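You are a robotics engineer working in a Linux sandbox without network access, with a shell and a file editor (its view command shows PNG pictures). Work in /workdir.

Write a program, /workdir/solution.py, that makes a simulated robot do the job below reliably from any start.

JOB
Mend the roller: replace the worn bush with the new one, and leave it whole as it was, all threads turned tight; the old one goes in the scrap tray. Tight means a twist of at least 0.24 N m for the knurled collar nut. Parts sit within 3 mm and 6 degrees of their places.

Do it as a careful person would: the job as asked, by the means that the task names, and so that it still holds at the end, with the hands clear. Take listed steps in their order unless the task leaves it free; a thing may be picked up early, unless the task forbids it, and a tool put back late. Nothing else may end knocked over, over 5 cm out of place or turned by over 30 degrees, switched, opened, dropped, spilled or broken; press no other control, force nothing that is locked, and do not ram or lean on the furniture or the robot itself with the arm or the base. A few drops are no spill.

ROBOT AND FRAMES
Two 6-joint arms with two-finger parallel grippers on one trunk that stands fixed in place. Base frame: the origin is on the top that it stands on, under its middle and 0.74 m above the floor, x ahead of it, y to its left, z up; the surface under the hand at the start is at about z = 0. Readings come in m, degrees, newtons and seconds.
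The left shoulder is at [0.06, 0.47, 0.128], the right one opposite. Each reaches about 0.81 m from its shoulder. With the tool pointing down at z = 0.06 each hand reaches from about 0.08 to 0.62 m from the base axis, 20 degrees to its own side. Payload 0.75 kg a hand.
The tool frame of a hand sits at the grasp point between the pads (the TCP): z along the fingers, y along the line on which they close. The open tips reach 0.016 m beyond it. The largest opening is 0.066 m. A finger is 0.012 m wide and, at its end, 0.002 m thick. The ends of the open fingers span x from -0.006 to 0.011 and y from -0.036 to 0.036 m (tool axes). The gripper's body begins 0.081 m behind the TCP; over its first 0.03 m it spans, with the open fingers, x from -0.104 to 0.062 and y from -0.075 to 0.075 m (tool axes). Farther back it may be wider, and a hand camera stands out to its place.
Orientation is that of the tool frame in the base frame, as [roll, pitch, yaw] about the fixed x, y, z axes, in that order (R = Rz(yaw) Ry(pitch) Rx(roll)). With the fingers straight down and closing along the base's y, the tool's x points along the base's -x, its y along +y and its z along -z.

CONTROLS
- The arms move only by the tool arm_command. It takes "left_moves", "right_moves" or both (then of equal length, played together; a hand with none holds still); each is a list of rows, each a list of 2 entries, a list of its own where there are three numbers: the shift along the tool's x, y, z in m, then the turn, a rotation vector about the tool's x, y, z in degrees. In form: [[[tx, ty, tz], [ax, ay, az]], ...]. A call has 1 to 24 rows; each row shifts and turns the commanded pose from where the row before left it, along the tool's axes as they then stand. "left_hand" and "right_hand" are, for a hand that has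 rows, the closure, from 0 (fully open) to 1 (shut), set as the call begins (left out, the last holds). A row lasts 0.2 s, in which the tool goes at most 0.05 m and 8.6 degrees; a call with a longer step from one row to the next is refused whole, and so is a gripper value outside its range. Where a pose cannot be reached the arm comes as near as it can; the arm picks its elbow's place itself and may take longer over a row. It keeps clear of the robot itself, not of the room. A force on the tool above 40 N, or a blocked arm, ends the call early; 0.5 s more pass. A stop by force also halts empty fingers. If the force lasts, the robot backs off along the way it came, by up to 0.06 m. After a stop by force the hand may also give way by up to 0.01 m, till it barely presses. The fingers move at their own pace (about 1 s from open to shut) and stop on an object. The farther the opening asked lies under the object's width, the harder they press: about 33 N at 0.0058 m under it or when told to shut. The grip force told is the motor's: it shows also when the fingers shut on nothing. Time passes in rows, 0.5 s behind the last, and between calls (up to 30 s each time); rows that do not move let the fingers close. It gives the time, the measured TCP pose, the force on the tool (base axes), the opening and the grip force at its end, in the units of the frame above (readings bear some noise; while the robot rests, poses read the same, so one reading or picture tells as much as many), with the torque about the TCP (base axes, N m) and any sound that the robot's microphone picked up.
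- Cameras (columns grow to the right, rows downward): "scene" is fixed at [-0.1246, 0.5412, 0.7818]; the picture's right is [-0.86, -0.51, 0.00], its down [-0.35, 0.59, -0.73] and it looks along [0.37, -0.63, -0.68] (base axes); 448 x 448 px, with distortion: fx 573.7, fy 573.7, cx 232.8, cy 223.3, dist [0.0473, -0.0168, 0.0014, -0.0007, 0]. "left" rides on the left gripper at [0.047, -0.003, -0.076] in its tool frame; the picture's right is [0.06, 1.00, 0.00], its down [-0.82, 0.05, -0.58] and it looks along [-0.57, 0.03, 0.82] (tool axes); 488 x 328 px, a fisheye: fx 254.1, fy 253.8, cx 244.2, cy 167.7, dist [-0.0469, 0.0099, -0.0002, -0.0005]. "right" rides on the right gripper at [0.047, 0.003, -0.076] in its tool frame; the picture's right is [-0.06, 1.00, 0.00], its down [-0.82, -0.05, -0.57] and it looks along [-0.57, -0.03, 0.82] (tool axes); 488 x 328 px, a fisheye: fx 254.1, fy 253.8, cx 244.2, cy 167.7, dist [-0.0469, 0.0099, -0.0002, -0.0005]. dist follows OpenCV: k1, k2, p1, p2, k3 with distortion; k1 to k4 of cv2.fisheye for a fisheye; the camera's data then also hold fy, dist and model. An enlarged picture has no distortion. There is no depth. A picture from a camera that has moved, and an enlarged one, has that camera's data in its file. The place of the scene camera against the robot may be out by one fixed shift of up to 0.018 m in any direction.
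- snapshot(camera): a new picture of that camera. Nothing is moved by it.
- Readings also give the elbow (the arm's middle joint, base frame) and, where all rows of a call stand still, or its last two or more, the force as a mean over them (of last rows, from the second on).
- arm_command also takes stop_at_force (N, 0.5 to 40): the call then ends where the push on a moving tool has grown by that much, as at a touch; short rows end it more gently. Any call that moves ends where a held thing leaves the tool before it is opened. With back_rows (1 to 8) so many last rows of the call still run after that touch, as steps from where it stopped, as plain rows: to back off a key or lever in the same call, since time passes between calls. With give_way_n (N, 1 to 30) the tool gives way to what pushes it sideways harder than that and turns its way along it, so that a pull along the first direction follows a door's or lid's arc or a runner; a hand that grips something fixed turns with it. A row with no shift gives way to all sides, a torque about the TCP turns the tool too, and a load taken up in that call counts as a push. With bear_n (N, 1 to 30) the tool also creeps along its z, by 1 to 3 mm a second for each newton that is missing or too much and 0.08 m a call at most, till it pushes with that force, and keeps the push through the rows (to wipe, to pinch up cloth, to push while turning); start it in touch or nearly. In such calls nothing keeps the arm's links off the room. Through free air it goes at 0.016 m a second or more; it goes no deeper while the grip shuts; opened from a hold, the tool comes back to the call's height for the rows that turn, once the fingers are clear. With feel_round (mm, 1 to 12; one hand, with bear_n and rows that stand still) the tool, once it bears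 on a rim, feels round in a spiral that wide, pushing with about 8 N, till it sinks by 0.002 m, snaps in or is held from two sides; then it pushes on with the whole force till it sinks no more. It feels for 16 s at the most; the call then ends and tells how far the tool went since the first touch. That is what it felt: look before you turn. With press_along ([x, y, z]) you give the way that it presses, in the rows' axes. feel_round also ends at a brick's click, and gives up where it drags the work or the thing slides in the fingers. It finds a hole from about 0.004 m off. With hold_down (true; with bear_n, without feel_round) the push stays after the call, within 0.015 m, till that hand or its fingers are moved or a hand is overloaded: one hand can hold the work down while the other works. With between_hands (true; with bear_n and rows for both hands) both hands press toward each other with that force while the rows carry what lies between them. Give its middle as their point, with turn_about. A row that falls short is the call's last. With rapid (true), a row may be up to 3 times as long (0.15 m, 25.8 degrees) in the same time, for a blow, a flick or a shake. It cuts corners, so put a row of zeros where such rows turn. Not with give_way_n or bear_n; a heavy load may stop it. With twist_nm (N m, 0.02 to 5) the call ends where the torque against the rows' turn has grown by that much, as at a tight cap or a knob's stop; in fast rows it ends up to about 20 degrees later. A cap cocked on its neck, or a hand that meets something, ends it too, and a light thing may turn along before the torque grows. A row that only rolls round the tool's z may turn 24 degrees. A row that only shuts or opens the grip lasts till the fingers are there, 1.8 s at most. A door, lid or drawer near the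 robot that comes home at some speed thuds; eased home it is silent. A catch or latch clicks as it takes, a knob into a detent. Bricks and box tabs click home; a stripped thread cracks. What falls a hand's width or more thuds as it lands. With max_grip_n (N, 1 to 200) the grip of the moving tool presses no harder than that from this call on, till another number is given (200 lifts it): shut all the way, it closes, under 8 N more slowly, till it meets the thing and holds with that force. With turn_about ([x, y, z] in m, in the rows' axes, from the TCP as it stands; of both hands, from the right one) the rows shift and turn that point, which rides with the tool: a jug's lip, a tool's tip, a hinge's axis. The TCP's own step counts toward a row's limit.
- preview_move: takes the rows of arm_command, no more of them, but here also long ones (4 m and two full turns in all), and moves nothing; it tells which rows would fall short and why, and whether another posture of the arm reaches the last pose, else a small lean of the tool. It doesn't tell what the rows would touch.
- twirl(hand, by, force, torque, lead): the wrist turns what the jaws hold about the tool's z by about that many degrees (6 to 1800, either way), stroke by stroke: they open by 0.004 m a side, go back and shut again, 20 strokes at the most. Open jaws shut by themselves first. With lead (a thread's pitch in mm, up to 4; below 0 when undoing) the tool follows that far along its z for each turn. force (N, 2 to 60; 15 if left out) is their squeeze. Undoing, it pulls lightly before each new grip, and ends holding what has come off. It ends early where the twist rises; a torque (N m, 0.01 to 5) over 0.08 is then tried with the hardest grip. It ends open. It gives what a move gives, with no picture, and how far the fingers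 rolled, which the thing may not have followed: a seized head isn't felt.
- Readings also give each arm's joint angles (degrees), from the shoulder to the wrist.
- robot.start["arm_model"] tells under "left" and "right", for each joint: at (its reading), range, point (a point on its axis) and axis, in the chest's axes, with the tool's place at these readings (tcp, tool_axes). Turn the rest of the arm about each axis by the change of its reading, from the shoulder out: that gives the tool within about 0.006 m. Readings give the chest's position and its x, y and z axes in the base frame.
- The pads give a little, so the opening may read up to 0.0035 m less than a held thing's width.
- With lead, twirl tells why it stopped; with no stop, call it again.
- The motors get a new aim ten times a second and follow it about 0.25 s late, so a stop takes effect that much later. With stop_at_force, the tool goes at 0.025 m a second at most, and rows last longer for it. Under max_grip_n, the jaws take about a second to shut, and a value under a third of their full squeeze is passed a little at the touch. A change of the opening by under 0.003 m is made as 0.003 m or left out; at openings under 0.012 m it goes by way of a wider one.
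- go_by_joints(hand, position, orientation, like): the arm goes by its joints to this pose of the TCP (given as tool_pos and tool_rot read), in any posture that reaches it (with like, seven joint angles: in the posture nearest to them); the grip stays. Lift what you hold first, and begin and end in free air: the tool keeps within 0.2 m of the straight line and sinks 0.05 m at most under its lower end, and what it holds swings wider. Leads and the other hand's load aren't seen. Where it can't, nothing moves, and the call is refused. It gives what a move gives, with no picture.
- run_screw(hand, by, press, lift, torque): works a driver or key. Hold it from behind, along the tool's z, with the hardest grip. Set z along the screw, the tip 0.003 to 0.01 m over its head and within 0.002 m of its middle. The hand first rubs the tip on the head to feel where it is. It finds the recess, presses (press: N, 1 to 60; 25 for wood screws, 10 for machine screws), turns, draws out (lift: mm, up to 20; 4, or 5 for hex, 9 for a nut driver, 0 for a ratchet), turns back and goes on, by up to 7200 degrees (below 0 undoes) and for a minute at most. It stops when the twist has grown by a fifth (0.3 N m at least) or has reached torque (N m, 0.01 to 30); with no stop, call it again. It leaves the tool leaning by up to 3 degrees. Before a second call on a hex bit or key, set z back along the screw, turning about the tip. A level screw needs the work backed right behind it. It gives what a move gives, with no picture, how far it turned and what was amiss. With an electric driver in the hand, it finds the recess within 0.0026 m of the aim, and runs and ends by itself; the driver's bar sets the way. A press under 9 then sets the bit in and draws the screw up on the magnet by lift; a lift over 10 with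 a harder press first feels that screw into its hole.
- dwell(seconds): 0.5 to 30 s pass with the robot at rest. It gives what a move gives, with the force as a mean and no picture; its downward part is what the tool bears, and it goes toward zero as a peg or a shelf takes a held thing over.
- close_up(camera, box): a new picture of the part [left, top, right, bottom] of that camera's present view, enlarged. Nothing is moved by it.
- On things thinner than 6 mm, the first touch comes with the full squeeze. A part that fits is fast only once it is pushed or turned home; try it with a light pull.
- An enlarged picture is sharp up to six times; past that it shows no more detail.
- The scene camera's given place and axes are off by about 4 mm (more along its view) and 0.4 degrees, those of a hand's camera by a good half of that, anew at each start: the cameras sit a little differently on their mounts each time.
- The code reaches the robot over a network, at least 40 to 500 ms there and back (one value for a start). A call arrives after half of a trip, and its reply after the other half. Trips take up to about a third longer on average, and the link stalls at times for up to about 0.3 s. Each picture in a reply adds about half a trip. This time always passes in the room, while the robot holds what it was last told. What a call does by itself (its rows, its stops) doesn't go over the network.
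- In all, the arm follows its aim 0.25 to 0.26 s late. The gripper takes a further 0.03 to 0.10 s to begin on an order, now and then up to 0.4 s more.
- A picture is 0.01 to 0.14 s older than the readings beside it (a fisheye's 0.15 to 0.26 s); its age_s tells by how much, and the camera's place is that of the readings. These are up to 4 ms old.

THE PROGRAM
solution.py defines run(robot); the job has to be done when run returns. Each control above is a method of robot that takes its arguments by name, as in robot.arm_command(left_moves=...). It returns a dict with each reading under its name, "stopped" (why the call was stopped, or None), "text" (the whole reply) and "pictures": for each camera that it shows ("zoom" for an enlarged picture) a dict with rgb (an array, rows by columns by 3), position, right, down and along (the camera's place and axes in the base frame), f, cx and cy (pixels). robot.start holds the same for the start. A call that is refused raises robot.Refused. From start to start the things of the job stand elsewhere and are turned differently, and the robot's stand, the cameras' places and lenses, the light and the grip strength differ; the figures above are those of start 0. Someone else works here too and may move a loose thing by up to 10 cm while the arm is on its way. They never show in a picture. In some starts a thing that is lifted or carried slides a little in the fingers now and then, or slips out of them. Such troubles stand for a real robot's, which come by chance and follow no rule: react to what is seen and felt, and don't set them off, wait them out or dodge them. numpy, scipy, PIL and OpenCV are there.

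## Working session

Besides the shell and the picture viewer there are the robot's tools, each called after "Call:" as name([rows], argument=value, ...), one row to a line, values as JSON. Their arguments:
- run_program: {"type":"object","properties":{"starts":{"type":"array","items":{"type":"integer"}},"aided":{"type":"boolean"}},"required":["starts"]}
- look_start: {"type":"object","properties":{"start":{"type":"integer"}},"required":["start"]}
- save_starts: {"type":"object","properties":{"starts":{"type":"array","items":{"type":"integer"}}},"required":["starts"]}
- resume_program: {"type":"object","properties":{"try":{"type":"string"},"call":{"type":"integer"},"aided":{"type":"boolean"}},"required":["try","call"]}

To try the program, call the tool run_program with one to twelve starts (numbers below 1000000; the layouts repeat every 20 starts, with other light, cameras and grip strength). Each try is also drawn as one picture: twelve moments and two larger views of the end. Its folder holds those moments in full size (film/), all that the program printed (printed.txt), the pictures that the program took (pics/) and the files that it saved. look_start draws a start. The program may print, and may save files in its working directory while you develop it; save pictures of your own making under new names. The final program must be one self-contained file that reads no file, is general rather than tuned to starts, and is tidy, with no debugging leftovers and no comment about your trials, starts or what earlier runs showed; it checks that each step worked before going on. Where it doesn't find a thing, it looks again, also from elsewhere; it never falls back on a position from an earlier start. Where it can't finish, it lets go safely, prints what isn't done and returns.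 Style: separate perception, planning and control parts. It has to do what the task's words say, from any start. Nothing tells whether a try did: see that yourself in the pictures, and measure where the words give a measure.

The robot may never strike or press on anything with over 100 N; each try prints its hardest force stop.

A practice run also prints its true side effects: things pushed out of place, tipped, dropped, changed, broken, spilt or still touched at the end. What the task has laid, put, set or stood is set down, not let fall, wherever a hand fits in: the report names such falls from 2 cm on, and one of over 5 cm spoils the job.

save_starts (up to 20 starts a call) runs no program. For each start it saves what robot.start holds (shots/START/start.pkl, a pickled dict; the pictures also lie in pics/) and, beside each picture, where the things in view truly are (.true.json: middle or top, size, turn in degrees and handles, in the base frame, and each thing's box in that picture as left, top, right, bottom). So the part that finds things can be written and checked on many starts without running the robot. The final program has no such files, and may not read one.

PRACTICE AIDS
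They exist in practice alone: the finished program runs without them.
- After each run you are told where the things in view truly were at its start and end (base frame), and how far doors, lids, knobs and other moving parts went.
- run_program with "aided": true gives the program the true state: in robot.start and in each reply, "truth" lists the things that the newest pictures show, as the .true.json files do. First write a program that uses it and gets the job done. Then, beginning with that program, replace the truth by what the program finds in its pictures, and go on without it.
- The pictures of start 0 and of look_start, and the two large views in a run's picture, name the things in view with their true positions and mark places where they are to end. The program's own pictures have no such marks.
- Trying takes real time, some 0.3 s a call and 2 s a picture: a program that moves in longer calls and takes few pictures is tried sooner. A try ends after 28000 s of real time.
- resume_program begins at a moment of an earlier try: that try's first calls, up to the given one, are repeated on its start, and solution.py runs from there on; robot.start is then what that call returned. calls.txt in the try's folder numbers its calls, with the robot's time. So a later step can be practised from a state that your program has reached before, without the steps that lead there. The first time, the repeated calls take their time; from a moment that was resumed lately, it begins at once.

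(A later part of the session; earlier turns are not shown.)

```bash
cd /workdir; sed -n 1,320p src/f_job.py
```

```text
# ---------------------------------------------------------------------------------------------
# Handling: seeing, planning and moving put together
# ---------------------------------------------------------------------------------------------

class Handler:
    """Looks about the bench, and takes loose parts up and sets them down."""

    def __init__(self, robot):
        self.robot = robot
        self.left, self.right = self.arms = [Arm(robot, side) for side in ("left", "right")]
        self.bench = self.scene_camera = self.sought = None
        self.lost = {}

    # Looking

    def picture(self, camera):
        return View(self.robot.snapshot(camera=camera)["pictures"][camera])

    def look(self, arm):
        """A picture from the hand; the roller in it sharpens the arm's calibration, and a held part is measured."""
        view, calibration = self.picture(arm.side), arm.calibration
        q = arm.chain.joints(view.given @ inv(arm.given_mount), arm.q)
        first = calibration.sighted_at is None
        if first:
            calibration.mount = fit_mount(view, arm.given_mount, arm.opening)[0]
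        view.camera = calibration.eye()
        view.hide_fingers(view.camera, arm.opening)
        clear = view.clear.copy()
        if arm.part is not None:
            held, score = measure_held(view, arm.part, arm.held)
            arm.held = held if score > FAINT else arm.held
            note("held", arm, score)
            view.hide(apply(arm.held, arm.part.hull(0.002)))
        camera, slopes = calibration.expect(q)
        freedom = np.linalg.cholesky(slopes @ calibration.cover @ slopes.T)
        solids = self.bench.stack_solids()
        fit = fit_edges(view, lambda eye: roller_edges(eye, solids), lambda x: inv(self.bench.roller) @ nudged(camera, freedom @ x),
                        np.ones(6), (12, 8, 5, 3, 2) if calibration.sightings else (30, 20, 14, 8, 5, 3, 2))
        if fit.share > 0.45 and fit.count > 25:
            calibration.learn(q, slopes, nudged(camera, freedom @ fit.x), freedom @ np.linalg.inv(fit.weight) @ freedom.T)
        view.camera, view.clear = calibration.camera(q), clear
        note("look", self, arm, view, camera, fit)
        return view

    def look_at(self, arm, target, yaw, height, aside=0.0):
        self.travel(arm, self.bench.lookout(arm.chain, target, yaw, height, arm.points(), aside))
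        return self.look(arm)

    def overview(self):
        """The fixed camera's picture, with both arms out of its way."""
        for arm in self.arms:
            self.rest(arm)
        view = self.picture("scene")
        view.camera = self.scene_camera
        return view

    def views_round(self, near):
        """Views from more and more places, beginning over the point where something was last known to be."""
        arm = self.arm_for(near, self.left)
        self.wake(arm)
        for yaw in (0, 110, -110):
            yield self.look_at(arm, near, yaw * DEG, 0.17)
        yield self.overview()
        for spot in sorted(grid((-0.15, 0.45), (-0.33, 0.33), 0.15) * [1, 1.1, 0] + [0, 0.03, 0], key=lambda p: distance(p, near)):
            if self.bench.from_leaflet(spot) > 0 and self.bench.from_edge(spot) > 0:
                arm = self.arm_for(spot, self.left if spot[1] > -0.05 else self.right)
                self.wake(arm)
                yield self.look_at(arm, spot, 0.0, 0.2)

    def wake(self, arm):
        """Let an arm that has hardly seen the roller learn where its hand is; gives the views that it took."""
        stands = [(-0.04, 0.3, 45), (0, 0.24, -60), (0, 0.22, 0), (-0.06, 0.19, 90), (0.03, 0.26, 20), (-0.03, 0.24, -30)]
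        views, side = [], np.sign(arm.chain.shoulder[1])
        for ahead, height, yaw in stands:
            if arm.calibration.sightings >= 4:
                return views
            views.append(self.look_at(arm, self.bench.on_pin(0) + [ahead, 0.04 * side, 0], -side * yaw * DEG, height))
        if arm.calibration.sightings < 2:
            raise Trouble(f"the {arm.side} hand's camera does not make out the roller")
        return views

    def survey(self):
        """Find the roller, and what else stands on the table."""
        for arm in self.arms:
            arm.go(pose(facing(0), arm.chain.within_reach(np.array([*arm.pose[:2, 3], max(0.31, arm.pose[2, 3])]))))
        for back in (0.0, 0.1, 0.2):
            for arm in self.arms:
                arm.go(arm.chain.moved(arm.rest_pose, arm.rest_pose[:3, 3] + [-back, np.sign(arm.rest_pose[1, 3]) * 1.5 * back, 0]))
            scene = self.picture("scene")
            roller, share = locate_roller(scene)
            if share > 0.4:
                break
        else:
            raise Trouble("the roller is not in sight")
        self.scene_camera = scene.camera
        self.bench = bench = Bench(roller, [arm.chain.shoulder for arm in self.arms])
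        views = [scene] + self.wake(self.left)
        bench.mast = apply(self.left.calibration.base(self.left.calibration.x), np.zeros(3)) * [1, 1, 0]
        leaflet, score = search_leaflet(views, (bench.from_roller(TABLE) > 0.01) & (TABLE[..., 0] > 0.1))
        note("leaflet", leaflet, score)
        if score > 0.3:
            bench.leaflet = leaflet
        if not self.spot_tray(views):
            self.find_tray(bench.on_pin(0) * [1, -1, 0])
        place, score = best_match(search_standing(view, NEW_BUSH, bench) for view in views)
        note("bush", place, score)
        if score > CLEAR:
            bench.places[NEW_BUSH] = place
        else:
            self.lost[NEW_BUSH] = bench.on_pin(0) - [0, 0.15, 0]

    def spot_tray(self, views):
        """Note where the tray is, if one of the views shows it."""
        bench = self.bench
        free = (bench.from_roller(TABLE) > 0.01) & (bench.from_leaflet(TABLE) > 0.02) & (bench.from_edge(TABLE) > 0)
        tray, score = best_match(search_tray(view, free, bench.tray) for view in views)
        note("tray", tray, score)
        if score > 0.45:
            bench.tray = tray
        return score > 0.45

    def find_tray(self, near):
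        if not any(self.spot_tray([view]) for view in self.views_round(near)):
            raise Trouble("the scrap tray is nowhere in sight")

    def spot(self, view, part):
        """Look for a loose part where it should be, and round about; tells whether it is still there."""
        bench = self.bench
        expected = bench.places.pop(part)
        place, score = refine_part(view, part, expected, 0.015)
        note("spot", part, place, score)
        if score < (CLEAR if lean(expected) < 0.15 else FAINT):
            place, score = search_standing(view, part, bench)
            note("search", part, place, score)
            if score < SURE or distance(place[:3, 3], expected[:3, 3]) > 0.2:
                self.lost[part] = part.middle(expected)
                return False
        bench.places[part] = part.turned_up(place, UP)
        return distance(part.middle(place), part.middle(expected)) < 0.012

    def examine(self, part, near):
        """Look closely, from two sides, at what may be a lost part; tells whether it is."""
        arm = self.arm_for(near, self.left)
        self.wake(arm)
        views = [self.look_at(arm, near, arm.chain.bearing(near) + yaw * DEG, near[2] + 0.1) for yaw in (100, 0)]
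        place, score = fit_fallen(views, part, near, self.bench)
        note("examined", part, place, score)
        if score > FAINT:
            self.bench.places[part] = part.turned_up(place, UP)
        return score > FAINT

    def search(self, part, near):
        """Look for a lost part all over the table, beginning at a point; tells whether it was found."""
        examined = []
        for view in self.views_round(near):
            guesses = [guess for guess in search_fallen(view, part, self.bench) if guess[1] > FAINT]
            for middle, score in sorted(guesses, key=lambda guess: 0.4 * distance(guess[0], near) - guess[1])[:2]:
                note("guess", part, middle, score)
                if all(distance(middle, other) > 0.015 for other in examined):
                    examined.append(middle)
                    if self.examine(part, middle):
                        return True
        return False

    # Moving about

    def arm_for(self, point, liked):
        """The liked arm if it reaches there, or else the one that reaches best."""
        spare = lambda arm: arm.chain.spare_reach(point * [1, 1, 0] + UP * 0.09)
        return liked if spare(liked) > 0 else max(self.arms, key=spare)

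    def go_round(self, arm, goal):
        for stop in self.bench.way(arm.chain, arm.pose, goal, arm.points()) if self.bench else [goal]:
            if arm.miss(stop) > 0.003:
                arm.go(stop)

    def rest(self, arm):
        if arm.miss(arm.rest_pose) > 0.1:
            self.go_round(arm, arm.rest_pose)

    def travel(self, arm, goal):
        """Go round whatever is in the way to a pose, with the other hand out of the way."""
        self.rest(self.right if arm is self.left else self.left)
        self.go_round(arm, goal)

    def withdraw(self, arm, rise):
        """Raise the hand straight up, bring it upright and, if it is empty, open it wide."""
        arm.go(arm.chain.moved(arm.pose, arm.pose[:3, 3] + UP * rise), pace=0.01)
        if lean(arm.pose) > 0.2:
            arm.go(upright(arm.pose))
        if arm.part is None and arm.opening < WIDEST - 0.003:
            arm.grip(WIDEST)

    # Taking and setting down

    def seize(self, arm, part, place):
        """Shut the fingers on a part that is at this pose."""
        arm.grip(0)
        if not arm.grips(part, inv(arm.pose) @ place):
            raise Trouble(f"the fingers missed the {part.name}")
        arm.part, arm.held = part, inv(arm.pose) @ place
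        arm.held[1, 3] -= part.middle(arm.held)[1]

    def let_go(self, arm):
        arm.part = None
        arm.grip(min(arm.opening + 0.017, WIDEST))

    def pick_up(self, arm, part):
        """Take a loose part, unless it turns out to be somewhere else."""
        bench = self.bench
        self.wake(arm)
        self.sought = part
        grasp = bench.grasp(arm.chain, part)
        self.travel(arm, arm.chain.moved(upright(grasp), grasp[:3, 3] + UP * HOVER))
        if not self.spot(self.look(arm), part):
            return
        place, grasp = bench.places[part], bench.grasp(arm.chain, part)
        if arm.miss(upright(raised(grasp, HOVER))) > 0.025:
            self.travel(arm, upright(raised(grasp, HOVER)))
        if lean(grasp) > 0.1:
            arm.go(raised(grasp, HOVER))
        arm.settle(above(grasp, part.extent(place)[1] + 0.008), 0.002, grip=opening_for(part, inv(grasp) @ place))
        arm.go(raised(grasp, 0.002), pace=0.006)
        arm.settle(grasp, 0.001, tries=4)
        self.seize(arm, part, place)
        del bench.places[part]
        self.withdraw(arm, HOVER)

    def stand(self, arm, goal, deepest):
        """Lower the held part till it stands; goal() is the hand's pose for that, given how the part is held."""
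        if not arm.touch_down(goal(), deepest):
            self.look(arm)
            if abs(arm.pose[2, 3] - goal()[2, 3]) > 0.004:
                raise Trouble(f"the {arm.part.name} finds nothing to stand on")

    def lower_onto(self, arm, spot, yaw, deepest):
        """Stand the held part on a spot under the hand, let go and see that it stays."""
        part, bench = arm.part, self.bench
        there = lambda: setting(part, arm.held, spot, yaw)
        if lean(there()) > 0.2:
            arm.go(raised(there(), HOVER))
        arm.settle(raised(there(), 0.025), 0.003)
        self.look(arm)
        self.stand(arm, there, deepest)
        note("touch", arm.pose[2, 3] - there()[2, 3])
        place = arm.pose @ arm.held
        postures = [np.eye(3)] + part.toppled()
        R = max(postures, key=lambda R: abs(R[:, 2] @ place[:3, 2]) if part.reversible else R[:, 2] @ place[:3, 2])
        bench.places[part] = part.resting(bench.on_ground(part.middle(place)), R)
        self.let_go(arm)
        self.withdraw(arm, HOVER)
        self.spot(self.look(arm), part)

    def set_down(self, arm, taker, near, avoid=()):
        """Set the held part down on a bare spot near a point, where the taker can take it up again."""
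        part, bench = arm.part, self.bench
        spot, yaw = bench.parking(arm.chain, part, arm.held, taker.chain, near, avoid)
        view = self.look_at(arm, spot, yaw, 0.13, aside=0.09)
        view.hide(apply(arm.pose @ arm.held, part.hull(0.003)))
        note("bare", view, spot, part)
        if not is_bare(view, spot, part.radius + 0.012):
            bench.unusable.append(spot)
            return
        self.travel(arm, above(upright(raised(setting(part, arm.held, spot, yaw), HOVER)), HOVER))
        self.lower_onto(arm, spot, yaw, 0.012)


# ---------------------------------------------------------------------------------------------
# The job
# ---------------------------------------------------------------------------------------------

ASKED_TWIST, AIMED_TWIST = 0.24, 0.40  # N m beyond the wrist's own friction
MOST_STEPS, MOST_REPEATS = 90, 4


class Job(Handler):
    """Mends the roller, working out each next step from where the parts are."""

    def __init__(self, robot):
        super().__init__(robot)
        self.home = set()
        self.laid_in_tray = False
        self.handover = None

    # On the pin

    def pin_heading(self, part):
        at = lambda yaw: holding(part, raised(self.bench.roller, part.seat), yaw)
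        return heading(self.bench.best_heading(self.left.chain, at, opening_for(part), ["pin"])[0])

    def see_on_pin(self, view, part):
        """Note how the part sits on the pin, if the view shows it there."""
        bench = self.bench
        place, score = find_on_pin(view, part, bench.roller, part.seat - 0.002, PIN_TOP + 0.002)
        if score < SURE:
            place, score = best_match([(place, score + 0.03), recognise(view, part, raised(bench.roller, part.mouths[-1]), 0.01)])
        note("height", part, place, score)
        if score > CLEAR:
            bench.stack[part] = place
        return score > CLEAR

    def look_on_pin(self, part):
        """The height of a part's foot on the pin."""
        if not self.see_on_pin(self.look(self.left), part):
            self.bench.stack.pop(part, None)
            self.lost[part] = self.bench.on_pin(0)
            raise Trouble(f"the {part.name} is not to be seen on the pin")
        return self.bench.stack[part][2, 3]

    def reach_round(self, part, yaw):
        """Bring the open fingers round the uppermost part on the pin."""
        arm = self.left
        grasp = holding(part, self.bench.stack[part], yaw)
        clear = above(grasp, PIN_TOP + 0.02)
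        self.travel(arm, clear)
        self.look(arm)
        arm.settle(clear, 0.002, grip=opening_for(part))
        arm.go(raised(grasp, 0.004), pace=0.008)
```

```bash
cd /workdir; sed -n 321,610p src/f_job.py
```

```text
        arm.settle(grasp, 0.0012, tries=3)

    def grip_on_pin(self, part, yaw):
        self.left.settle(holding(part, self.bench.stack[part], yaw), 0.0009, tries=4)
        self.seize(self.left, part, self.bench.stack[part])

    def lift_off(self, part):
        """Draw the held part up off the pin."""
        arm = self.left
        del self.bench.stack[part]
        self.home.discard(part)
        start = arm.pose
        for extra in (0.0, 0.005, 0.01):
            arm.go(raised(start, PIN_TOP + 0.012 + extra - (start @ arm.held)[2, 3]), pace=0.006, free=False)
            self.look(arm)
            if (arm.pose @ arm.held)[2, 3] > PIN_TOP + 0.005:
                return
        self.bench.stack[part] = arm.pose @ arm.held
        raise Trouble(f"the {part.name} does not come off")

    def take_off(self, part):
        yaw = self.pin_heading(part)
        self.reach_round(part, yaw)
        self.look(self.left)
        self.grip_on_pin(part, yaw)
        self.lift_off(part)

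    def comes_up(self):
        """Whether the gripped part follows a light pull."""
        arm = self.left
        start = arm.pose
        for rise, least in ((0.004, 0.0008), (0.007, 0.003)):
            arm.go(raised(start, rise), pace=0.004, free=False)
            if arm.pose[2, 3] - start[2, 3] < least:
                arm.go(start, free=False)
                return False
        return True

    def unscrew(self):
        arm = self.left
        first, last = self.bench.stroke(arm.chain)
        self.reach_round(NUT, first)
        for _ in range(int(12 * 2 * np.pi / (last - first))):
            height = self.look_on_pin(NUT) + PITCH * (last - first) / (2 * np.pi)
            self.grip_on_pin(NUT, first)
            arm.roll(last - first)
            if height > THREAD_TOP - 0.0005 and self.comes_up():
                return self.lift_off(NUT)
            self.let_go(arm)
            arm.roll(first - last)
        raise Trouble("the nut does not come off")

    def enter(self, at, mouth, depth):
        """Line the held part up over a close fit and lower it that far in; at(height) is the hand's pose for it."""
        arm = self.left
        for attempt in range(8):
            aside = pose(p=0.0012 * np.array([np.cos(2.4 * attempt), np.sin(2.4 * attempt), 0]) * (attempt > 1))
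            arm.go(aside @ at(mouth + 0.006), pace=0.006, free=False)
            self.look(arm)
            arm.settle(aside @ at(mouth + 0.003), 0.0007)
            arm.go(aside @ at(mouth - depth), pace=0.002, free=False)
            note("entered", arm, aside @ at(mouth - depth))
            if arm.pose[2, 3] < at(mouth - depth)[2, 3] + 0.0035:
                return
        raise Trouble(f"the {arm.part.name} does not go on the pin")

    def slide_on(self, part, yaw, rest):
        """Lower the held part down the pin till it stands, which should be with its foot at the height rest."""
        arm = self.left
        at = lambda height: threading(part, arm.held, self.bench.on_pin(height), yaw)
        self.travel(arm, at(PIN_TOP + 0.02))
        self.look(arm)
        arm.settle(at(PIN_TOP + 0.008), 0.0015)
        for mouth in part.mouths:
            self.enter(at, mouth, min(0.007, mouth - rest))
        self.stand(arm, lambda: at(rest), 0.006)
        note("seat", arm, at(rest))
        if arm.pose[2, 3] > at(rest)[2, 3] + 0.008:
            raise Trouble(f"the {part.name} sticks on the pin")

    def press_home(self):
        """Push the held cap down till it snaps on."""
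        arm = self.left
        start = arm.pose
        for depth in np.arange(1, 3.6, 0.5) * arm.give:
            if "snap" in arm.sounds or arm.force[2] > 30:
                break
            arm.go(raised(start, -depth), pace=0.002, free=False)
        note("cap", arm)
        if "snap" not in arm.sounds and self.comes_up():
            raise Trouble("the cap does not snap on")

    def put_on(self, part):
        """Put the held part on the pin, and see that it sits as it should."""
        arm = self.left
        arm.sounds = ""
        if part is NUT:
            self.slide_on(NUT, self.bench.stroke(arm.chain)[1], THREAD_TOP)
        else:
            self.slide_on(part, self.pin_heading(part), part.seat)
        if part is CAP:
            self.press_home()
        self.bench.stack[part] = felt = part.turned_up(arm.pose @ arm.held, UP)
        self.let_go(arm)
        self.withdraw(arm, 0.15 - arm.pose[2, 3])
        if min(self.look_on_pin(part), felt[2, 3]) < part.seat + 0.003 and part is not NUT:
            self.home.add(part)

    def tighten(self, friction):
        """Turn the gripped nut on in small steps; gives the greatest twist that it took."""
        arm, most = self.left, 0.0
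        for _ in range(20):
            arm.roll(-2.5 * DEG, 1.25 * DEG)
            most = max(most, arm.twist - friction)
            note("twist", arm)
            if most > AIMED_TWIST or abs(arm.chain.roll(arm.pose)) > MOST_ROLL + 5 * DEG:
                break
        return most

    def screw_on(self):
        """Run the nut down its thread, stroke by stroke, and turn it tight."""
        arm = self.left
        last, first = self.bench.stroke(arm.chain)
        stroke, drag, firm, jams = first - last - 15 * DEG, [], 0, 0
        self.reach_round(NUT, first)
        for _ in range(int(14 * 2 * np.pi / stroke)):
            height, start = self.look_on_pin(NUT), arm.q[5]
            self.grip_on_pin(NUT, first)
            arm.go(raised(arm.pose, -0.002), free=False)
            ending = height - PITCH * stroke / (2 * np.pi) < NUT.seat + 0.002
            if not firm and arm.roll(-stroke, (6 if ending else 15) * DEG, twist_nm=0.15):
                drag.append(arm.twist)
                note("twist", arm)
            elif ending:
                twist = self.tighten(np.median(drag) if len(drag) > 2 else 0.06)
                firm = firm + 1 if twist > ASKED_TWIST + 0.03 else 0
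                if twist > AIMED_TWIST or firm > 2:
                    self.home.add(NUT)
            else:
                jams += 1
            self.let_go(arm)
            if NUT in self.home or jams > 2:
                break
            arm.roll((start - arm.q[5]) * arm.chain.roll_sense)
        self.withdraw(arm, 0.15 - arm.pose[2, 3])
        if NUT not in self.home:
            self.unscrew()
        elif self.look_on_pin(NUT) > NUT.seat + 0.004:
            self.home.remove(NUT)
            raise Trouble("the nut is tight above its seat")

    # The tray

    def scrap(self, arm):
        """Set the held bush down in the tray, unless the tray turns out to be somewhere else."""
        bench = self.bench
        middle = lambda: bench.on_ground(bench.tray[:3, 3])
        at = lambda yaw: setting(WORN_BUSH, arm.held, middle(), yaw)
        best_yaw = lambda: heading(bench.best_heading(arm.chain, at, opening_for(WORN_BUSH), [])[0])
        expected = middle()
        if not self.spot_tray([self.look_at(arm, expected, best_yaw(), 0.17, aside=0.07)]):
            self.find_tray(expected)
        elif distance(middle(), expected) < 0.035:
            yaw = best_yaw()
            self.travel(arm, upright(raised(at(yaw), HOVER)))
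            self.lower_onto(arm, middle(), yaw, 0.015)
            self.laid_in_tray = True

    # The order of work

    def deliver(self, arm):
        """Take the held part to where it is wanted next."""
        part, bench = arm.part, self.bench
        if part is WORN_BUSH and self.arm_for(bench.tray[:3, 3], arm) is arm:
            self.scrap(arm)
        elif part is WORN_BUSH or arm is self.right:
            self.set_down(arm, self.right if arm is self.left else self.left, self.handover)
        elif WORN_BUSH in bench.stack:
            self.set_down(arm, arm, bench.on_pin(0) + [-0.1, 0.06, 0], [self.handover])
        elif abs(righting(part, arm.held)) > 18 * DEG:
            self.set_down(arm, arm, arm.pose[:3, 3])
        else:
            self.put_on(part)

    def find(self, part):
        """Look for a part that is not where it was, on the pin and all over the table."""
        bench, near = self.bench, self.lost[part]
        comes_next = part in (AS_FOUND[len(bench.stack) % 5], MENDED[len(bench.stack) % 5])
        on_pin = comes_next and distance(near, bench.on_pin(0)) < 0.2
        if on_pin and self.see_on_pin(self.look_at(self.left, bench.on_pin(0), 0.0, 0.16), part):
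            if part not in (NUT, CAP) and bench.stack[part][2, 3] < part.seat + 0.004:
                self.home.add(part)
        elif not self.search(part, near):
            raise Trouble(f"the {part.name} is nowhere in sight")
        del self.lost[part]

    def advance(self):
        """Do the next step; tells whether there was one."""
        if self.handover is None:
            self.survey()
            self.handover = self.bench.free_spots(WORN_BUSH, [arm.chain for arm in self.arms], self.bench.on_pin(0))[0]
        bench, self.sought = self.bench, None
        holder = next((arm for arm in self.arms if arm.part is not None), None)
        top = next(reversed(bench.stack), None)
        worn = bench.places.get(WORN_BUSH)
        if holder is not None:
            self.deliver(holder)
        elif self.lost:
            self.find(next(iter(self.lost)))
        elif WORN_BUSH in bench.stack:
            self.unscrew() if top is NUT else self.take_off(top)
        elif not (self.laid_in_tray and bench.in_tray(WORN_BUSH.middle(worn))):
            self.pick_up(self.arm_for(worn[:3, 3], self.arm_for(bench.tray[:3, 3], self.right)), WORN_BUSH)
        elif top is not None and top not in self.home:
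            self.screw_on() if top is NUT else self.take_off(top)
        elif top is not CAP:
            part = MENDED[len(bench.stack)]
            self.pick_up(self.arm_for(bench.places[part][:3, 3], self.left), part)
        else:
            return False
        return True

    def recover(self, trouble):
        """Strike a dropped part off the books, and get the hands clear."""
        bench = self.bench
        if isinstance(trouble, Slip):
            note("slip", self, trouble)
            bench.stack.pop(trouble.part, None)
            self.lost[trouble.part] = trouble.near
        elif bench is not None and self.sought in bench.places:
            self.lost[self.sought] = self.sought.middle(bench.places.pop(self.sought))
            self.laid_in_tray |= self.sought is WORN_BUSH and bool(bench.in_tray(self.lost[WORN_BUSH]))
        for arm in self.arms:
            if arm.part is None or arm.part in bench.stack:
                self.let_go(arm)
            self.withdraw(arm, max(0.16 - arm.pose[2, 3], 0))
            if arm.part is None and not isinstance(trouble, Slip):
                self.rest(arm)

    def undone(self):
        """What is left of the job."""
        if self.bench is None:
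            return ["everything"]
        worn = self.bench.places.get(WORN_BUSH)
        scrapped = worn is not None and self.bench.in_tray(WORN_BUSH.middle(worn))
        return ["scrapping the worn bush"] * (not scrapped) + [f"fitting the {part.name}" for part in MENDED if part not in self.home]

    def mend(self):
        trouble, troubles = None, Counter()
        for _ in range(MOST_STEPS):
            try:
                if trouble is not None:
                    self.recover(trouble)
                    trouble = None
                if not self.advance():
                    return
            except Trouble as error:
                print(f"Trouble: {error}.")
                note("TROUBLE", error)
                trouble = error
                troubles[str(error)] += 1
                if troubles[str(error)] >= MOST_REPEATS:
                    raise

    def finish(self):
        """Leave the hands empty and clear of everything."""
        for arm in self.arms:
            if arm.part is not None and arm.part not in self.bench.stack:
                for _ in range(5):
                    if arm.part is not None:
                        self.set_down(arm, arm, arm.pose[:3, 3])
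            elif arm.part is not None:
                self.let_go(arm)
            if arm.pose[2, 3] < 0.15:
                self.withdraw(arm, 0.16 - arm.pose[2, 3])
            self.rest(arm)


def run(robot):
    job = Job(robot)
    for step in (job.mend, job.finish):
        try:
            step()
        except Trouble as trouble:
            print(f"Stopped: {trouble}.")
    left = job.undone()
    print("Not done: " + ", ".join(left) + "." if left else "The roller is mended and the worn bush is in the scrap tray.")
```

```bash
cd /workdir; cat src/c_view.py
```

```text
# ---------------------------------------------------------------------------------------------
# Perception
# ---------------------------------------------------------------------------------------------

FAINT, CLEAR, SURE = 0.34, 0.42, 0.6  # how well a part's outlines match the picture


class View:
    """A picture with its lens and the pose that the robot gives for its camera."""

    def __init__(self, picture):
        self.rgb = np.asarray(picture["rgb"], np.float32)
        self.height, self.width = self.rgb.shape[:2]
        self.focal = np.array([picture["f"], picture.get("fy", picture["f"])])
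        self.centre = np.array([picture["cx"], picture["cy"]])
        self.dist = np.asarray(picture.get("dist", np.zeros(5)), float)
        self.fisheye = picture.get("model") == "fisheye"
        self.given = pose(from_axes([picture[k] for k in ("right", "down", "along")]), picture["position"])
        self.camera = self.given
        self.grains = {}
        self.clear = np.zeros((self.height, self.width), np.uint8)
        self.clear[2:-2, 2:-2] = 1
        self.unexplained = np.ones_like(self.clear)
        if self.fisheye:
            v, u = np.indices(self.clear.shape)
            self.clear[np.hypot(u - self.centre[0], v - self.centre[1]) > 0.505 * self.width] = 0

    def project(self, points, camera=None):
        x, y, z = np.moveaxis(apply(inv(self.camera if camera is None else camera), points), -1, 0)
        k = self.dist
        if self.fisheye:
            r = np.maximum(np.hypot(x, y), 1e-9)
            t = np.minimum(np.arctan2(r, z), 1.7)
            g = t * (1 + t**2 * (k[0] + t**2 * (k[1] + t**2 * (k[2] + t**2 * k[3])))) / r
            a, b = x * g, y * g
        else:
            a, b = x / np.maximum(z, 1e-3), y / np.maximum(z, 1e-3)
            r2 = np.minimum(a * a + b * b, 1.5)
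            g = 1 + r2 * (k[0] + r2 * (k[1] + r2 * k[4]))
            a, b = (a * g + 2 * k[2] * a * b + k[3] * (r2 + 2 * a * a),
                    b * g + k[2] * (r2 + 2 * b * b) + 2 * k[3] * a * b)
        return np.stack([a, b], -1) * self.focal + self.centre

    def shows(self, pixels):
        u, v = np.moveaxis(np.round(np.clip(pixels, 0, [self.width - 1, self.height - 1])).astype(int), -1, 0)
        return self.clear[v, u] > 0

    def sample(self, pixels, layer=None):
        flat = np.clip(pixels, -9, 9999).reshape(-1, 2).astype(np.float32)
        pad = -len(flat) % 512
        grid = np.vstack([flat, np.zeros((pad, 2), np.float32)]).reshape(-1, 512, 2)
        image = self.rgb if layer is None else layer
        out = cv2.remap(image, grid, None, cv2.INTER_LINEAR, borderMode=cv2.BORDER_REPLICATE)
        return out.reshape((-1,) + image.shape[2:])[:len(flat)].reshape(pixels.shape[:-1] + image.shape[2:])

    def outline(self, corners, camera=None):
        """The picture's polygon round a convex body."""
        t = np.linspace(0, 1, 7)[:, None, None, None]
        dense = (corners[:, None] * t + corners[None] * (1 - t)).reshape(-1, 3)
        return cv2.convexHull(np.round(self.project(dense, camera)).astype(np.int32))

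    @cached_property
    def tints(self):
        """Colour ratios against those of the wooden top, which takes out the light and the colour cast."""
        ratios = colour_ratios(cv2.GaussianBlur(self.rgb, (0, 0), 0.8))
        red, yellow, light = np.moveaxis(ratios, -1, 0)
        woody = (self.clear > 0) & (red > 0.06) & (red < 0.42) & (yellow > 0.2) & (yellow < 0.75) & (light > 4.5)
        return ratios - (np.median(ratios[woody], 0) if woody.sum() > 300 else np.float32([0.2, 0.42, 5.2]))

    def grain(self, blur):
        """The direction of the edges at each pixel, as a vector of doubled angle that is 1 long at a clear edge."""
        if blur not in self.grains:
            logs = cv2.GaussianBlur(np.log(self.rgb + 25), (0, 0), 0.7)
            du, dv = (cv2.Sobel(logs, -1, *order, scale=1 / 8) for order in ((1, 0), (0, 1)))
            doubled = np.stack([np.sum(du * du - dv * dv, -1), np.sum(2 * du * dv, -1)], -1)
            doubled /= np.sum(du * du + dv * dv, -1)[..., None] + 0.025**2
            self.grains[blur] = cv2.GaussianBlur(doubled * self.unexplained[..., None], (0, 0), blur)
        return self.grains[blur]

    def discount(self, solids):
        """Leave the edges of these upright convex bodies, each given by its corners, out of the grain."""
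        for corners in solids:
            top = corners[corners[:, 2] > corners[:, 2].mean()]
            cv2.polylines(self.unexplained, [self.outline(corners), self.outline(top)], True, 0, 5)
        self.grains = {}

    def hide(self, corners, camera=None):
        cv2.fillConvexPoly(self.clear, self.outline(corners, camera), 0)

    def hide_fingers(self, mount, opening):
        for side in (1, -1):
            self.hide((FINGER_HULL + [0, opening / 2, 0]) * [1, side, 1], mount)


# Points on a model's edges: place, direction along the edge, the way out of the body across it,
# and the colour change expected on going out (zeros: any change).
Edges = namedtuple("Edges", "points along outward change")


def join(*sets):
    return Edges(*(np.concatenate(column) for column in zip(*sets)))


def pick(edges, chosen):
    return Edges(*(column[chosen] for column in edges))


def ring(centre, radius, count, change):
    angle = np.arange(count) * 2 * np.pi / count
    out = np.c_[np.cos(angle), np.sin(angle), np.zeros(count)]
    return Edges(centre + radius * out, np.cross(UP, out), out, np.tile(np.asarray(change, float), (count, 1)))


def line(a, b, outward, count, change, span=(0.03, 0.97)):
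    a, b = np.asarray(a, float), np.asarray(b, float)
    t = np.linspace(*span, count)[:, None]
    return Edges(a + (b - a) * t, *(np.tile(np.asarray(v, float), (count, 1)) for v in (unit(b - a), outward, change)))


def behind(eye, points, cylinders):
    """Which points are hidden from the eye by upright cylinders (x, y, radius, low, high)."""
    d = points - eye
    a = np.maximum(d[:, 0] ** 2 + d[:, 1] ** 2, 1e-12)
    dz = np.where(np.abs(d[:, 2]) < 1e-9, 1e-9, d[:, 2])
    hidden = np.zeros(len(points), bool)
    for x, y, radius, low, high in cylinders:
        off = eye[:2] - (x, y)
        b = d[:, :2] @ off
        square = b * b - a * (off @ off - radius**2)
        root = np.sqrt(np.maximum(square, 0))
        ends = np.sort([(low - eye[2]) / dz, (high - eye[2]) / dz], axis=0)
        first = np.maximum(np.maximum((-b - root) / a, ends[0]), 0)
        hidden |= (square > 0) & (first < np.minimum(np.minimum((-b + root) / a, ends[1]), 0.995))
    return hidden


def edge_normals(view, edges, camera):
    pixels = view.project(edges.points, camera)
    along = view.project(edges.points + 1e-4 * edges.along, camera) - pixels
    normal = unit(np.c_[along[:, 1], -along[:, 0]])
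    out = view.project(edges.points + 1e-4 * edges.outward, camera) - pixels
    return pixels, normal * np.where(np.sum(normal * out, 1) < 0, -1, 1)[:, None]


def edge_profiles(view, pixels, normal, change, reach):
    """How strongly the picture changes, in the expected way, at offsets along each normal."""
    offsets = np.arange(-reach - 1.5, reach + 1.51, 0.5)
    across = pixels[:, None] + offsets[None, :, None] * normal[:, None]
    sideways = normal[:, None, ::-1] * [-1, 1]
    colour = sum(view.sample(across + k * sideways) for k in (-1, 0, 1)) / 3
    slope = (colour[:, 4:] - colour[:, :-4] + colour[:, 3:-1] - colour[:, 1:-3]) / 3
    signed = np.einsum("nmc,nc->nm", slope, change)
    return offsets[2:-2], np.where(change.any(1)[:, None], signed, np.linalg.norm(slope, axis=2))


def seek_edges(view, edges, camera, reach, least=7.0):
    """For each model point, the nearest strong edge across it: which were found, where, and their normals."""
    pixels, normal = edge_normals(view, edges, camera)
    offsets, strength = edge_profiles(view, pixels, normal, edges.change, reach)
    best = np.argmax((strength * np.exp(-0.5 * (offsets / (1.2 * reach)) ** 2))[:, 1:-1], 1) + 1
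    before, peak, after = (strength[np.arange(len(best)), best + k] for k in (-1, 0, 1))
    shift = offsets[best] + 0.5 * np.clip(0.5 * (before - after) / np.minimum(before - 2 * peak + after, -1e-6), -1, 1)
    found = (peak >= np.maximum(before, after)) & (peak > least)
    return found, (pixels + shift[:, None] * normal)[found], normal[found]


Fit = namedtuple("Fit", "x share count weight")


def fit_edges(view, edges_for, camera_at, spread, reaches, x=None, masked=True, least=7.0):
    """Fit the parameters x of camera_at(x), the camera's pose in a model's frame, to the model's edges.

    spread is how far each parameter may be expected to lie from zero. The fit's share tells how many of
    the visible model points lie on an edge of the picture, its weight how well x is pinned down.
    """
    spread = np.asarray(spread, float)
    x = np.zeros(len(spread)) if x is None else x
    for reach in reaches:
        camera = camera_at(x)
        edges = edges_for(camera[:3, 3])
        if masked:
            edges = pick(edges, view.shows(view.project(edges.points, camera)))
        if len(edges.points) < 8:
            return Fit(x, 0.0, 0, np.diag(spread**-2.0))
        found, pixels, normal = seek_edges(view, edges, camera, reach, least)
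        points, scale = edges.points[found], max(0.4, reach / 5)

        def misfit(y):
            return np.r_[np.sum((view.project(points, camera_at(y)) - pixels) * normal, 1), 2 * scale * y / spread]

        x, weight = robust_fit(misfit, x, scale, prior=len(x), rounds=2)
    good = int(np.sum(np.abs(misfit(x)[:len(points)]) < 0.8))
    return Fit(x, good / len(edges.points), good, weight / (2 * scale) ** 2)


def fit_mount(view, given, opening):
    """The hand camera's true pose in its tool frame, from where the fingers show in its picture."""
    tip, heel, back, inner = FINGER_CORNERS + [0, opening / 2, 0]
    sets = []
    for side in (1, -1):
        flip = np.array([1, side, 1])
        sets += [line(tip * flip, back * flip, [1, 0, 1], 16, BRIGHTER, (0.08, 0.8)),
                 line(tip * flip, heel * flip, [0, -side, 0], 8, BRIGHTER, (0.2, 0.8)),
                 line(heel * flip, inner * flip, [0, -side, 0], 16, BRIGHTER, (0.08, 0.95))]
    edges = join(*sets)
    spread = [0.0025] * 3 + [0.2 * DEG] * 3
    fit = fit_edges(view, lambda eye: edges, lambda x: nudged(given, x), spread, (16, 12, 8, 5, 3, 2), masked=False)
    return nudged(given, fit.x), fit.share


def colour_ratios(rgb):
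    """log(R/G), log(G/B) and log brightness."""
    logs = np.log(np.asarray(rgb, np.float32) + 6)
    return np.stack([logs[..., 0] - logs[..., 1], logs[..., 1] - logs[..., 2], logs[..., :2].mean(-1)], -1)


def is_orange(tint):
    red, yellow, light = np.moveaxis(tint, -1, 0)
    return (red > 0.3) & (red < 1.15) & (yellow + 0.42 > 0.35 * (red + 0.2)) & (yellow < 0.2 + 0.75 * red) & (light > -1.2)


def roller_solids(stack):
    solids = [(0, DISC_Y, DISC_RADIUS - 0.001, 0, DISC_RIM - 0.001), (0, DIE_Y, DIE_RADIUS - 0.001, 0, DIE_RIM - 0.001)]
    return solids + [(0, 0, radius, 0, top) for radius, top in stack]


def roller_edges(eye, stack):
    """The roller's outlines that can be seen from the eye, in the roller's frame."""
    corners = [(PLATE_HALF, PLATE_Y[0]), (PLATE_HALF, PLATE_Y[1]), (-PLATE_HALF, PLATE_Y[1]), (-PLATE_HALF, PLATE_Y[0])]
    sets = []
    for a, b, out in zip(corners, corners[1:] + corners[:1], ([1, 0, 0], [0, 1, 0], [-1, 0, 0], [0, -1, 0])):
        z = PLATE_RIM if np.dot(out[:2], eye[:2] - a) < 0 else PLATE_FOOT
        sets.append(line([*a, z], [*b, z], out, 45, LESS_RED))
    for rim in (ring([0, DISC_Y, DISC_RIM], DISC_RADIUS, 140, WARMER), ring([0, DIE_Y, DIE_RIM], DIE_RADIUS, 70, BRIGHTER)):
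        sets.append(pick(rim, np.sum(rim.outward * (eye - rim.points), 1) < 0))
    edges = join(*sets)
    return pick(edges, ~behind(eye, edges.points, roller_solids(stack)))


def is_red(tint):
    red, yellow, _ = np.moveaxis(tint, -1, 0)
    return (red > 0.45) & (yellow + 0.42 < 0.1 + 0.4 * red)


def is_white(tint):
    red, yellow, light = np.moveaxis(tint, -1, 0)
    return (red < -0.04) & (red > -0.25) & (yellow < -0.12) & (light > -0.55)


def is_wood(tint):
    red, yellow, light = np.moveaxis(tint, -1, 0)
    return (np.abs(red - 0.02) < 0.09) & (np.abs(yellow - 0.02) < 0.13) & (light > -0.7)


CELL = 0.005
TABLE = np.stack(np.meshgrid(np.arange(-0.35, 0.75, CELL), np.arange(-0.6, 0.7, CELL), [0.0], indexing="ij"), -1)[:, :, 0]


def from_above(view, layer, height):
    """A layer of the picture laid out on the table's grid at some height; zero where nothing shows."""
    pixels = view.project(TABLE + np.multiply.outer(height, UP))
    return (view.sample(pixels, layer.astype(np.float32)) * view.shows(pixels)).astype(np.float32)


def match_pattern(plan, pattern, yaws, allowed=True):
    """Where on the table, and how turned, pattern(x, y) matches the plan best, and how well (1 at best)."""
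    u, v = np.meshgrid(*[np.arange(-48, 49) * CELL] * 2, indexing="ij")
    best = (None, -np.inf)
    for yaw in yaws:
        weights = pattern(np.cos(yaw) * u + np.sin(yaw) * v, np.cos(yaw) * v - np.sin(yaw) * u)
        weights = (weights / weights[weights > 0].sum()).astype(np.float32)
        score = np.where(allowed, cv2.filter2D(plan, -1, weights, borderType=cv2.BORDER_CONSTANT), -1)
        at = np.unravel_index(np.argmax(score), score.shape)
        if score[at] > best[1]:
            best = (pose(turn(UP * yaw), TABLE[at]), float(score[at]))
    return best


def search_plate(view):
    """The roller's two possible rough poses from the orange of its plate, and how well that matches."""
    def pattern(x, y):
        outside = np.maximum(np.abs(x) - PLATE_HALF, np.abs(y) - (PLATE_Y[1] - DISC_Y))
        return np.where((outside < 0) & (np.hypot(x, y) > DISC_RADIUS), 1.0, np.where(outside < 0.025, -0.7, 0.0))

    middle, score = match_pattern(from_above(view, is_orange(view.tints), 0.02), pattern, np.arange(-90, 90, 6) * DEG)
    return [middle @ pose(turn(UP * flip)) @ pose(p=[0, -DISC_Y, 0]) for flip in (0, np.pi)], score


def search_tray(view, allowed, last=None):
    """The pose of the red tray's middle, and how well it matches; what the view leaves open stays as it last was."""
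    def pattern(x, y):
        outside = np.maximum(np.abs(x) - TRAY_HALF[0], np.abs(y) - TRAY_HALF[1])
        return np.where(outside < 0, 1.0, np.where(outside < 0.03, -0.4, 0.0))

    def fit_rim(guess):
        tray = lambda x: nudged(guess, np.r_[x[:2], 0, 0, 0, x[2]])
        fit = fit_edges(view, lambda eye: rim, lambda x: inv(tray(x)) @ view.camera, [0.008, 0.008, 5 * DEG], (12, 8, 4, 2))
        return tray(fit.x), fit.share + 0.08 * (guess is last)

    plan = from_above(view, is_red(view.tints) - 1.0 * is_wood(view.tints), 0.8 * TRAY_RIM)
    rough, score = match_pattern(plan, pattern, np.arange(0, 180, 9) * DEG, allowed)
    corners = [[*(np.array(signs) * TRAY_HALF), TRAY_RIM] for signs in ((1, -1), (1, 1), (-1, 1), (-1, -1))]
    rim = join(*(line(a, b, unit(np.add(a, b) * [1, 1, 0]), 25, LESS_RED, (0.1, 0.9)) for a, b in zip(corners, corners[1:] + corners[:1])))
    guesses = [rough] + [last] * (last is not None and bool(distance(last[:3, 3], rough[:3, 3]) < 0.04))
    return best_match([(rough, 0.4)] + [fit_rim(guess) for guess in guesses])[0], score


def search_leaflet(views, allowed):
    """The pose of the middle of the leaflet's foot, x away from the robot, and how well it matches."""
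    def pattern(x, y):
        board = (x > 0) & (x < 0.035) & (np.abs(y) < LEAFLET_HALF)
        return np.where(board, 1.0, np.where((x > -0.025) & (x < 0.02) & (np.abs(y) < LEAFLET_HALF + 0.04), -1.0, 0.0))

    plans = np.array([from_above(view, is_white(view.tints) - 1.0 * is_wood(view.tints), 0.0) for view in views])
    plan = np.where(plans.min(0) < -0.5, -0.6, 0.6 * plans.max(0)).astype(np.float32)
    return match_pattern(plan, pattern, np.arange(-45, 46, 3) * DEG, allowed)


def part_edges(part, eye):
    """The rims and side outlines of a part that can be seen from the eye, in the part's frame."""
    sets = [ring([0, 0, z], r, int(2400 * r) + 16, ANY) for r, z in np.vstack([part.outer, part.inner]) if r > 0]
    distance, bearing = np.hypot(*eye[:2]), np.arctan2(eye[1], eye[0])
    for (r, low), (next_r, high) in zip(part.outer, part.outer[1:]):
        if r == next_r and r < distance:
            for angle in bearing + np.arccos(r / distance) * np.array([1, -1]):
                out = np.array([np.cos(angle), np.sin(angle), 0])
                sets.append(line(r * out + UP * low, r * out + UP * high, out, int(400 * (high - low)) + 1, ANY, (0.1, 0.9)))
    edges = join(*sets)
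    steps = np.geomspace(0.0003, 0.06, 24)[:, None, None]
    return pick(edges, ~part.contains(edges.points + steps * unit(eye - edges.points)).any(0))


def outline_scores(view, part, guess, shifts, blur):
    """How well the part's outlines follow the picture's, for each shift of the guessed pose."""
    camera = inv(guess) @ view.camera
    edges = part_edges(part, camera[:3, 3])
    normal = edge_normals(view, edges, camera)[1]
    wanted = np.c_[normal[:, 0] ** 2 - normal[:, 1] ** 2, 2 * normal[:, 0] * normal[:, 1]]
    pixels = view.project(apply(guess, edges.points) + shifts[:, None])
    seen = view.shows(pixels)
    agreement = np.sum(view.sample(pixels, view.grain(blur)) * wanted, -1) * seen
    return agreement.sum(1) / np.maximum(seen.sum(1), 0.7 * len(wanted))


def match_part(view, part, guess, shifts, blur):
    """The shifted pose at which the part's outlines follow the picture's best, and how well."""
    score = outline_scores(view, part, guess, shifts, blur)
    return pose(p=shifts[np.argmax(score)]) @ guess, float(score.max())


def fit_part(view, part, guess, freedom):
    """Fit a part's pose closely; the columns of freedom are the nudges by which it may be off."""
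    fit = fit_edges(view, lambda eye: part_edges(part, eye), lambda x: inv(nudged(guess, freedom @ x)) @ view.camera,
                    np.ones(freedom.shape[1]), (3, 2, 1.5), least=4.0)
    return match_part(view, part, nudged(guess, freedom @ fit.x), np.zeros((1, 3)), 0.7)


def part_tint(view, part, place):
    """The usual tint of the part's surface where the view shows it."""
    eye = (inv(place) @ view.camera)[:3, 3]
    wall = (part.outer[-1, 0] + part.inner[-1, 0]) / 2
    rings = [(wall, part.height), (wall, 0)] + [(np.interp(z, *part.outer.T[::-1]), z) for z in part.height * np.array([0.6])]
    points = np.vstack([ring([0, 0, z], r, 40, ANY).points for r, z in rings])
    pixels = view.project(apply(place, points))
    seen = view.shows(pixels) & ~part.contains(points + 0.001 * unit(eye - points))
    return np.median(view.sample(pixels[seen], view.tints), 0) if seen.sum() > 5 else np.full(3, np.nan)


def locate_roller(view):
    """The roller's pose and how well it fits a fixed camera's view, whose own pose is corrected to agree with it."""
    stack = [(SLEEVE.radius, NUT.seat), (NUT.radius, CAP.seat)]
    candidates, score = search_plate(view)
    fits = []
    for roller in candidates:
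        camera_at = lambda x, roller=roller: inv(nudged(roller, np.r_[x[:2], 0, 0, 0, x[2]])) @ nudged(view.given, x[3:])
        spread = [0.02, 0.02, 5 * DEG] + [0.008] * 3 + [0.4 * DEG] * 3
        fits.append((fit_edges(view, lambda eye: roller_edges(eye, stack), camera_at, spread, (12, 8, 5, 3, 2)), roller))
    fit, roller = max(fits, key=lambda pair: pair[0].share)
    note("roller", score, fit)
    view.camera = nudged(view.given, fit.x[3:])
    return nudged(roller, np.r_[fit.x[:2], 0, 0, 0, fit.x[2]]), fit.share


def has_tint(tint, part):
    return np.all((tint > part.tint[0]) & (tint < part.tint[1]), -1)


def refine_part(view, part, guess, span, step=0.0015):
    """The pose of a part that rests within span of the guess, and how well its outlines match."""
    place = match_part(view, part, guess, grid((-span, span), (-span, span), step), 1.2)[0]
    return fit_part(view, part, place, np.diag([0.002, 0.002, 0.0005, 0, 0, 6 * DEG * lean(guess)])[:, [0, 1, 2, 5]])


def recognise(view, part, guess, span):
    """Like refine_part, but the match counts half unless the colour is the part's too."""
    place, score = refine_part(view, part, guess, span)
    return place, score * (1.0 if has_tint(part_tint(view, part, place), part) else 0.5)


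def best_match(matches):
    return max(matches, key=lambda match: match[1], default=(None, 0.0))


def foreign(view, bench):
    """Which pixels show neither the table's wood nor the roller's plate."""
    plate = np.zeros_like(view.clear)
    cv2.fillConvexPoly(plate, view.outline(apply(bench.roller, PLATE_CORNERS)), 1)
    return ~is_wood(view.tints) & ~(is_orange(view.tints) & (cv2.dilate(plate, np.ones((5, 5))) > 0))


def likely_spots(view, part, bench):
    """Spots where something of about the part's colour and size shows that is none of the known things, and how clearly."""
    ground, eye = bench.ground(TABLE), view.camera[:3, 3]
    surface = TABLE + np.multiply.outer(ground, UP)
    rays = surface + UP * part.height / 2 - eye
    known = behind(eye, eye + 1.5 * rays.reshape(-1, 3), bench.cylinders() + [0, 0, 0.004, -1, 0.003]).reshape(ground.shape)
    for share in np.linspace(0.4, 1, 8):
        known |= bench.from_leaflet(eye + share * rays * np.minimum(eye[2] / -rays[..., 2:], 2)) < 0
    alike = from_above(view, has_tint(view.tints, part) & foreign(view, bench), ground + part.height / 2)
    vacant = (bench.room(surface + UP * 0.008, [part, "tray"]) > 0.002) & (bench.from_edge(surface) > 0.01)
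    near, far = (cv2.GaussianBlur(alike * ~known, (0, 0), size * part.radius / CELL) for size in (0.6, 1.8))
    blobs = near - far
    peaks = (blobs == cv2.dilate(blobs, np.ones((7, 7)))) & (blobs > 0.03) & vacant
    return sorted(zip(surface[peaks], blobs[peaks]), key=lambda peak: -peak[1])[:6]


def search_standing(view, part, bench):
    """The likeliest pose in the whole view of a part that stands upright, and how well it matches."""
    return best_match(recognise(view, part, pose(p=spot), 0.018) for spot, _ in likely_spots(view, part, bench))


def search_fallen(view, part, bench):
    """Points at which the view may show a part that has come to rest anyhow, and how clearly."""
    guesses = [(spot + UP * part.height / 2, 2 * strength) for spot, strength in likely_spots(view, part, bench)]
    view.discount(bench.solids())
    shifts, found = grid((-0.015, 0.015), (-0.015, 0.015), 0.003), []
    for tile in apply(bench.roller, grid((-0.09, 0.09), np.add(PLATE_Y, (0.005, 0)), 0.03)):
        spot = bench.on_ground(tile)
        if view.shows(view.project(spot)):
            found.append(best_match(match_part(view, part, part.resting(spot, R), shifts, 2.0) for R in [np.eye(3)] + part.toppled()))
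    for place, _ in sorted(found, key=lambda match: -match[1])[:6]:
        place, score = recognise(view, part, part.resting(bench.on_ground(part.middle(place)), place[:3, :3]), 0.006)
        if bench.room(part.middle(place)) > 0.004:
            guesses.append((part.middle(place), score))
    return guesses


def fit_fallen(views, part, near, bench):
    """The pose of a part that rests or leans anyhow near a point, and how well it matches these close views.

    Each view may place it a little differently, since the hand's pose is less well known away from the roller.
    """
    for view in views:
        view.discount(bench.solids())
    colours = [np.float32(0.5 * has_tint(view.tints, part) + 0.5 * ~is_wood(view.tints)) for view in views]

    def scores(place, shifts, blur):
        body = apply(place, part.skin[::5]) + shifts[:, None]
        return [outline_scores(view, part, place, shifts, blur) + 0.5 * (view.sample(view.project(body), colour).mean(1) - 0.9)
                for view, colour in zip(views, colours)]

    def best(place, shifts, blur, slack):
        apart = np.linalg.norm(shifts[:, None] - shifts, axis=2) / slack
        score = np.mean([np.max(each - 0.03 * apart**2, 1) for each in scores(place, shifts, blur)], 0)
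        return pose(p=shifts[np.argmax(score)]) @ place, float(score.max())

    around, rough = grid((-0.027, 0.027), (-0.027, 0.027), 0.003), []
    for R in part.attitudes(15 * DEG):
        place = part.resting(near * [1, 1, 0], R)
        skin = apply(place, part.skin) + around[:, None]
        rough.append(best(place, around + np.outer(np.max(bench.ground(skin) - skin[..., 2], 1), UP), 2.2, 0.003))
    cube = (grid((-3, 3), (-3, 3), 1)[:, None] + np.outer(np.arange(-1, 2), UP)).reshape(-1, 3)
    pivot, fits = pose(p=UP * part.height / 2), []
    for place, _ in sorted(rough, key=lambda match: -match[1])[:6]:
        for step, swing, blur in ((0.002, 7, 1.6), (0.001, 4, 1.1), (0.001, 2, 0.8)):
            turned = [place @ pivot @ pose(turn(tilt * swing * DEG)) @ inv(pivot) for tilt in grid((-1, 1), (-1, 1), 1)]
            place, score = best_match(best(guess, cube * step, blur, 0.002) for guess in turned)
        fits.append((place, score * (1.0 if any(has_tint(part_tint(view, part, place), part) for view in views) else 0.5)))
    return best_match(fits)


def find_on_pin(view, part, roller, lowest, highest):
    """The pose of a part whose foot is between two heights on the pin, and how well it matches."""
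    return match_part(view, part, raised(roller, lowest), grid((0, 0), (0, highest - lowest), 0.0005, (0, 2)), 1.0)


def measure_held(view, part, guess):
    """A held part's pose in the tool frame, where it may have slid or swung between the fingers."""
    matches = []
    for slide, swing in ((0.006, 12), (0.014, 32)):
        shifts = grid((-slide, slide), (-slide, slide + 0.006), 0.001, (0, 2))
        rough = [match_part(view, part, nudged(guess, np.r_[0, 0, 0, 0, tilt * DEG, 0]), shifts, 1.2) for tilt in range(-swing, swing + 1, 4)]
        best = max(rough, key=lambda match: match[1] - 8 * np.linalg.norm(gap(guess, match[0]) * [1, 1, 1, 0.02, 0.02, 0]))[0]
        matches.append(fit_part(view, part, best, np.diag([0.002, 0.001, 0.002, 0.3 * DEG, 3 * DEG, 0.3 * DEG])))
        if matches[-1][1] > CLEAR:
            break
    return best_match(matches)


def is_bare(view, spot, radius):
    """Whether the view shows nothing but the table's wood round a spot."""
    shifts = grid((-radius, radius), (-radius, radius), 0.003)
    pixels = view.project(spot + shifts[np.linalg.norm(shifts, axis=1) < radius])
    return np.mean(view.shows(pixels) & ~is_wood(view.sample(pixels, view.tints))) < 0.2
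```

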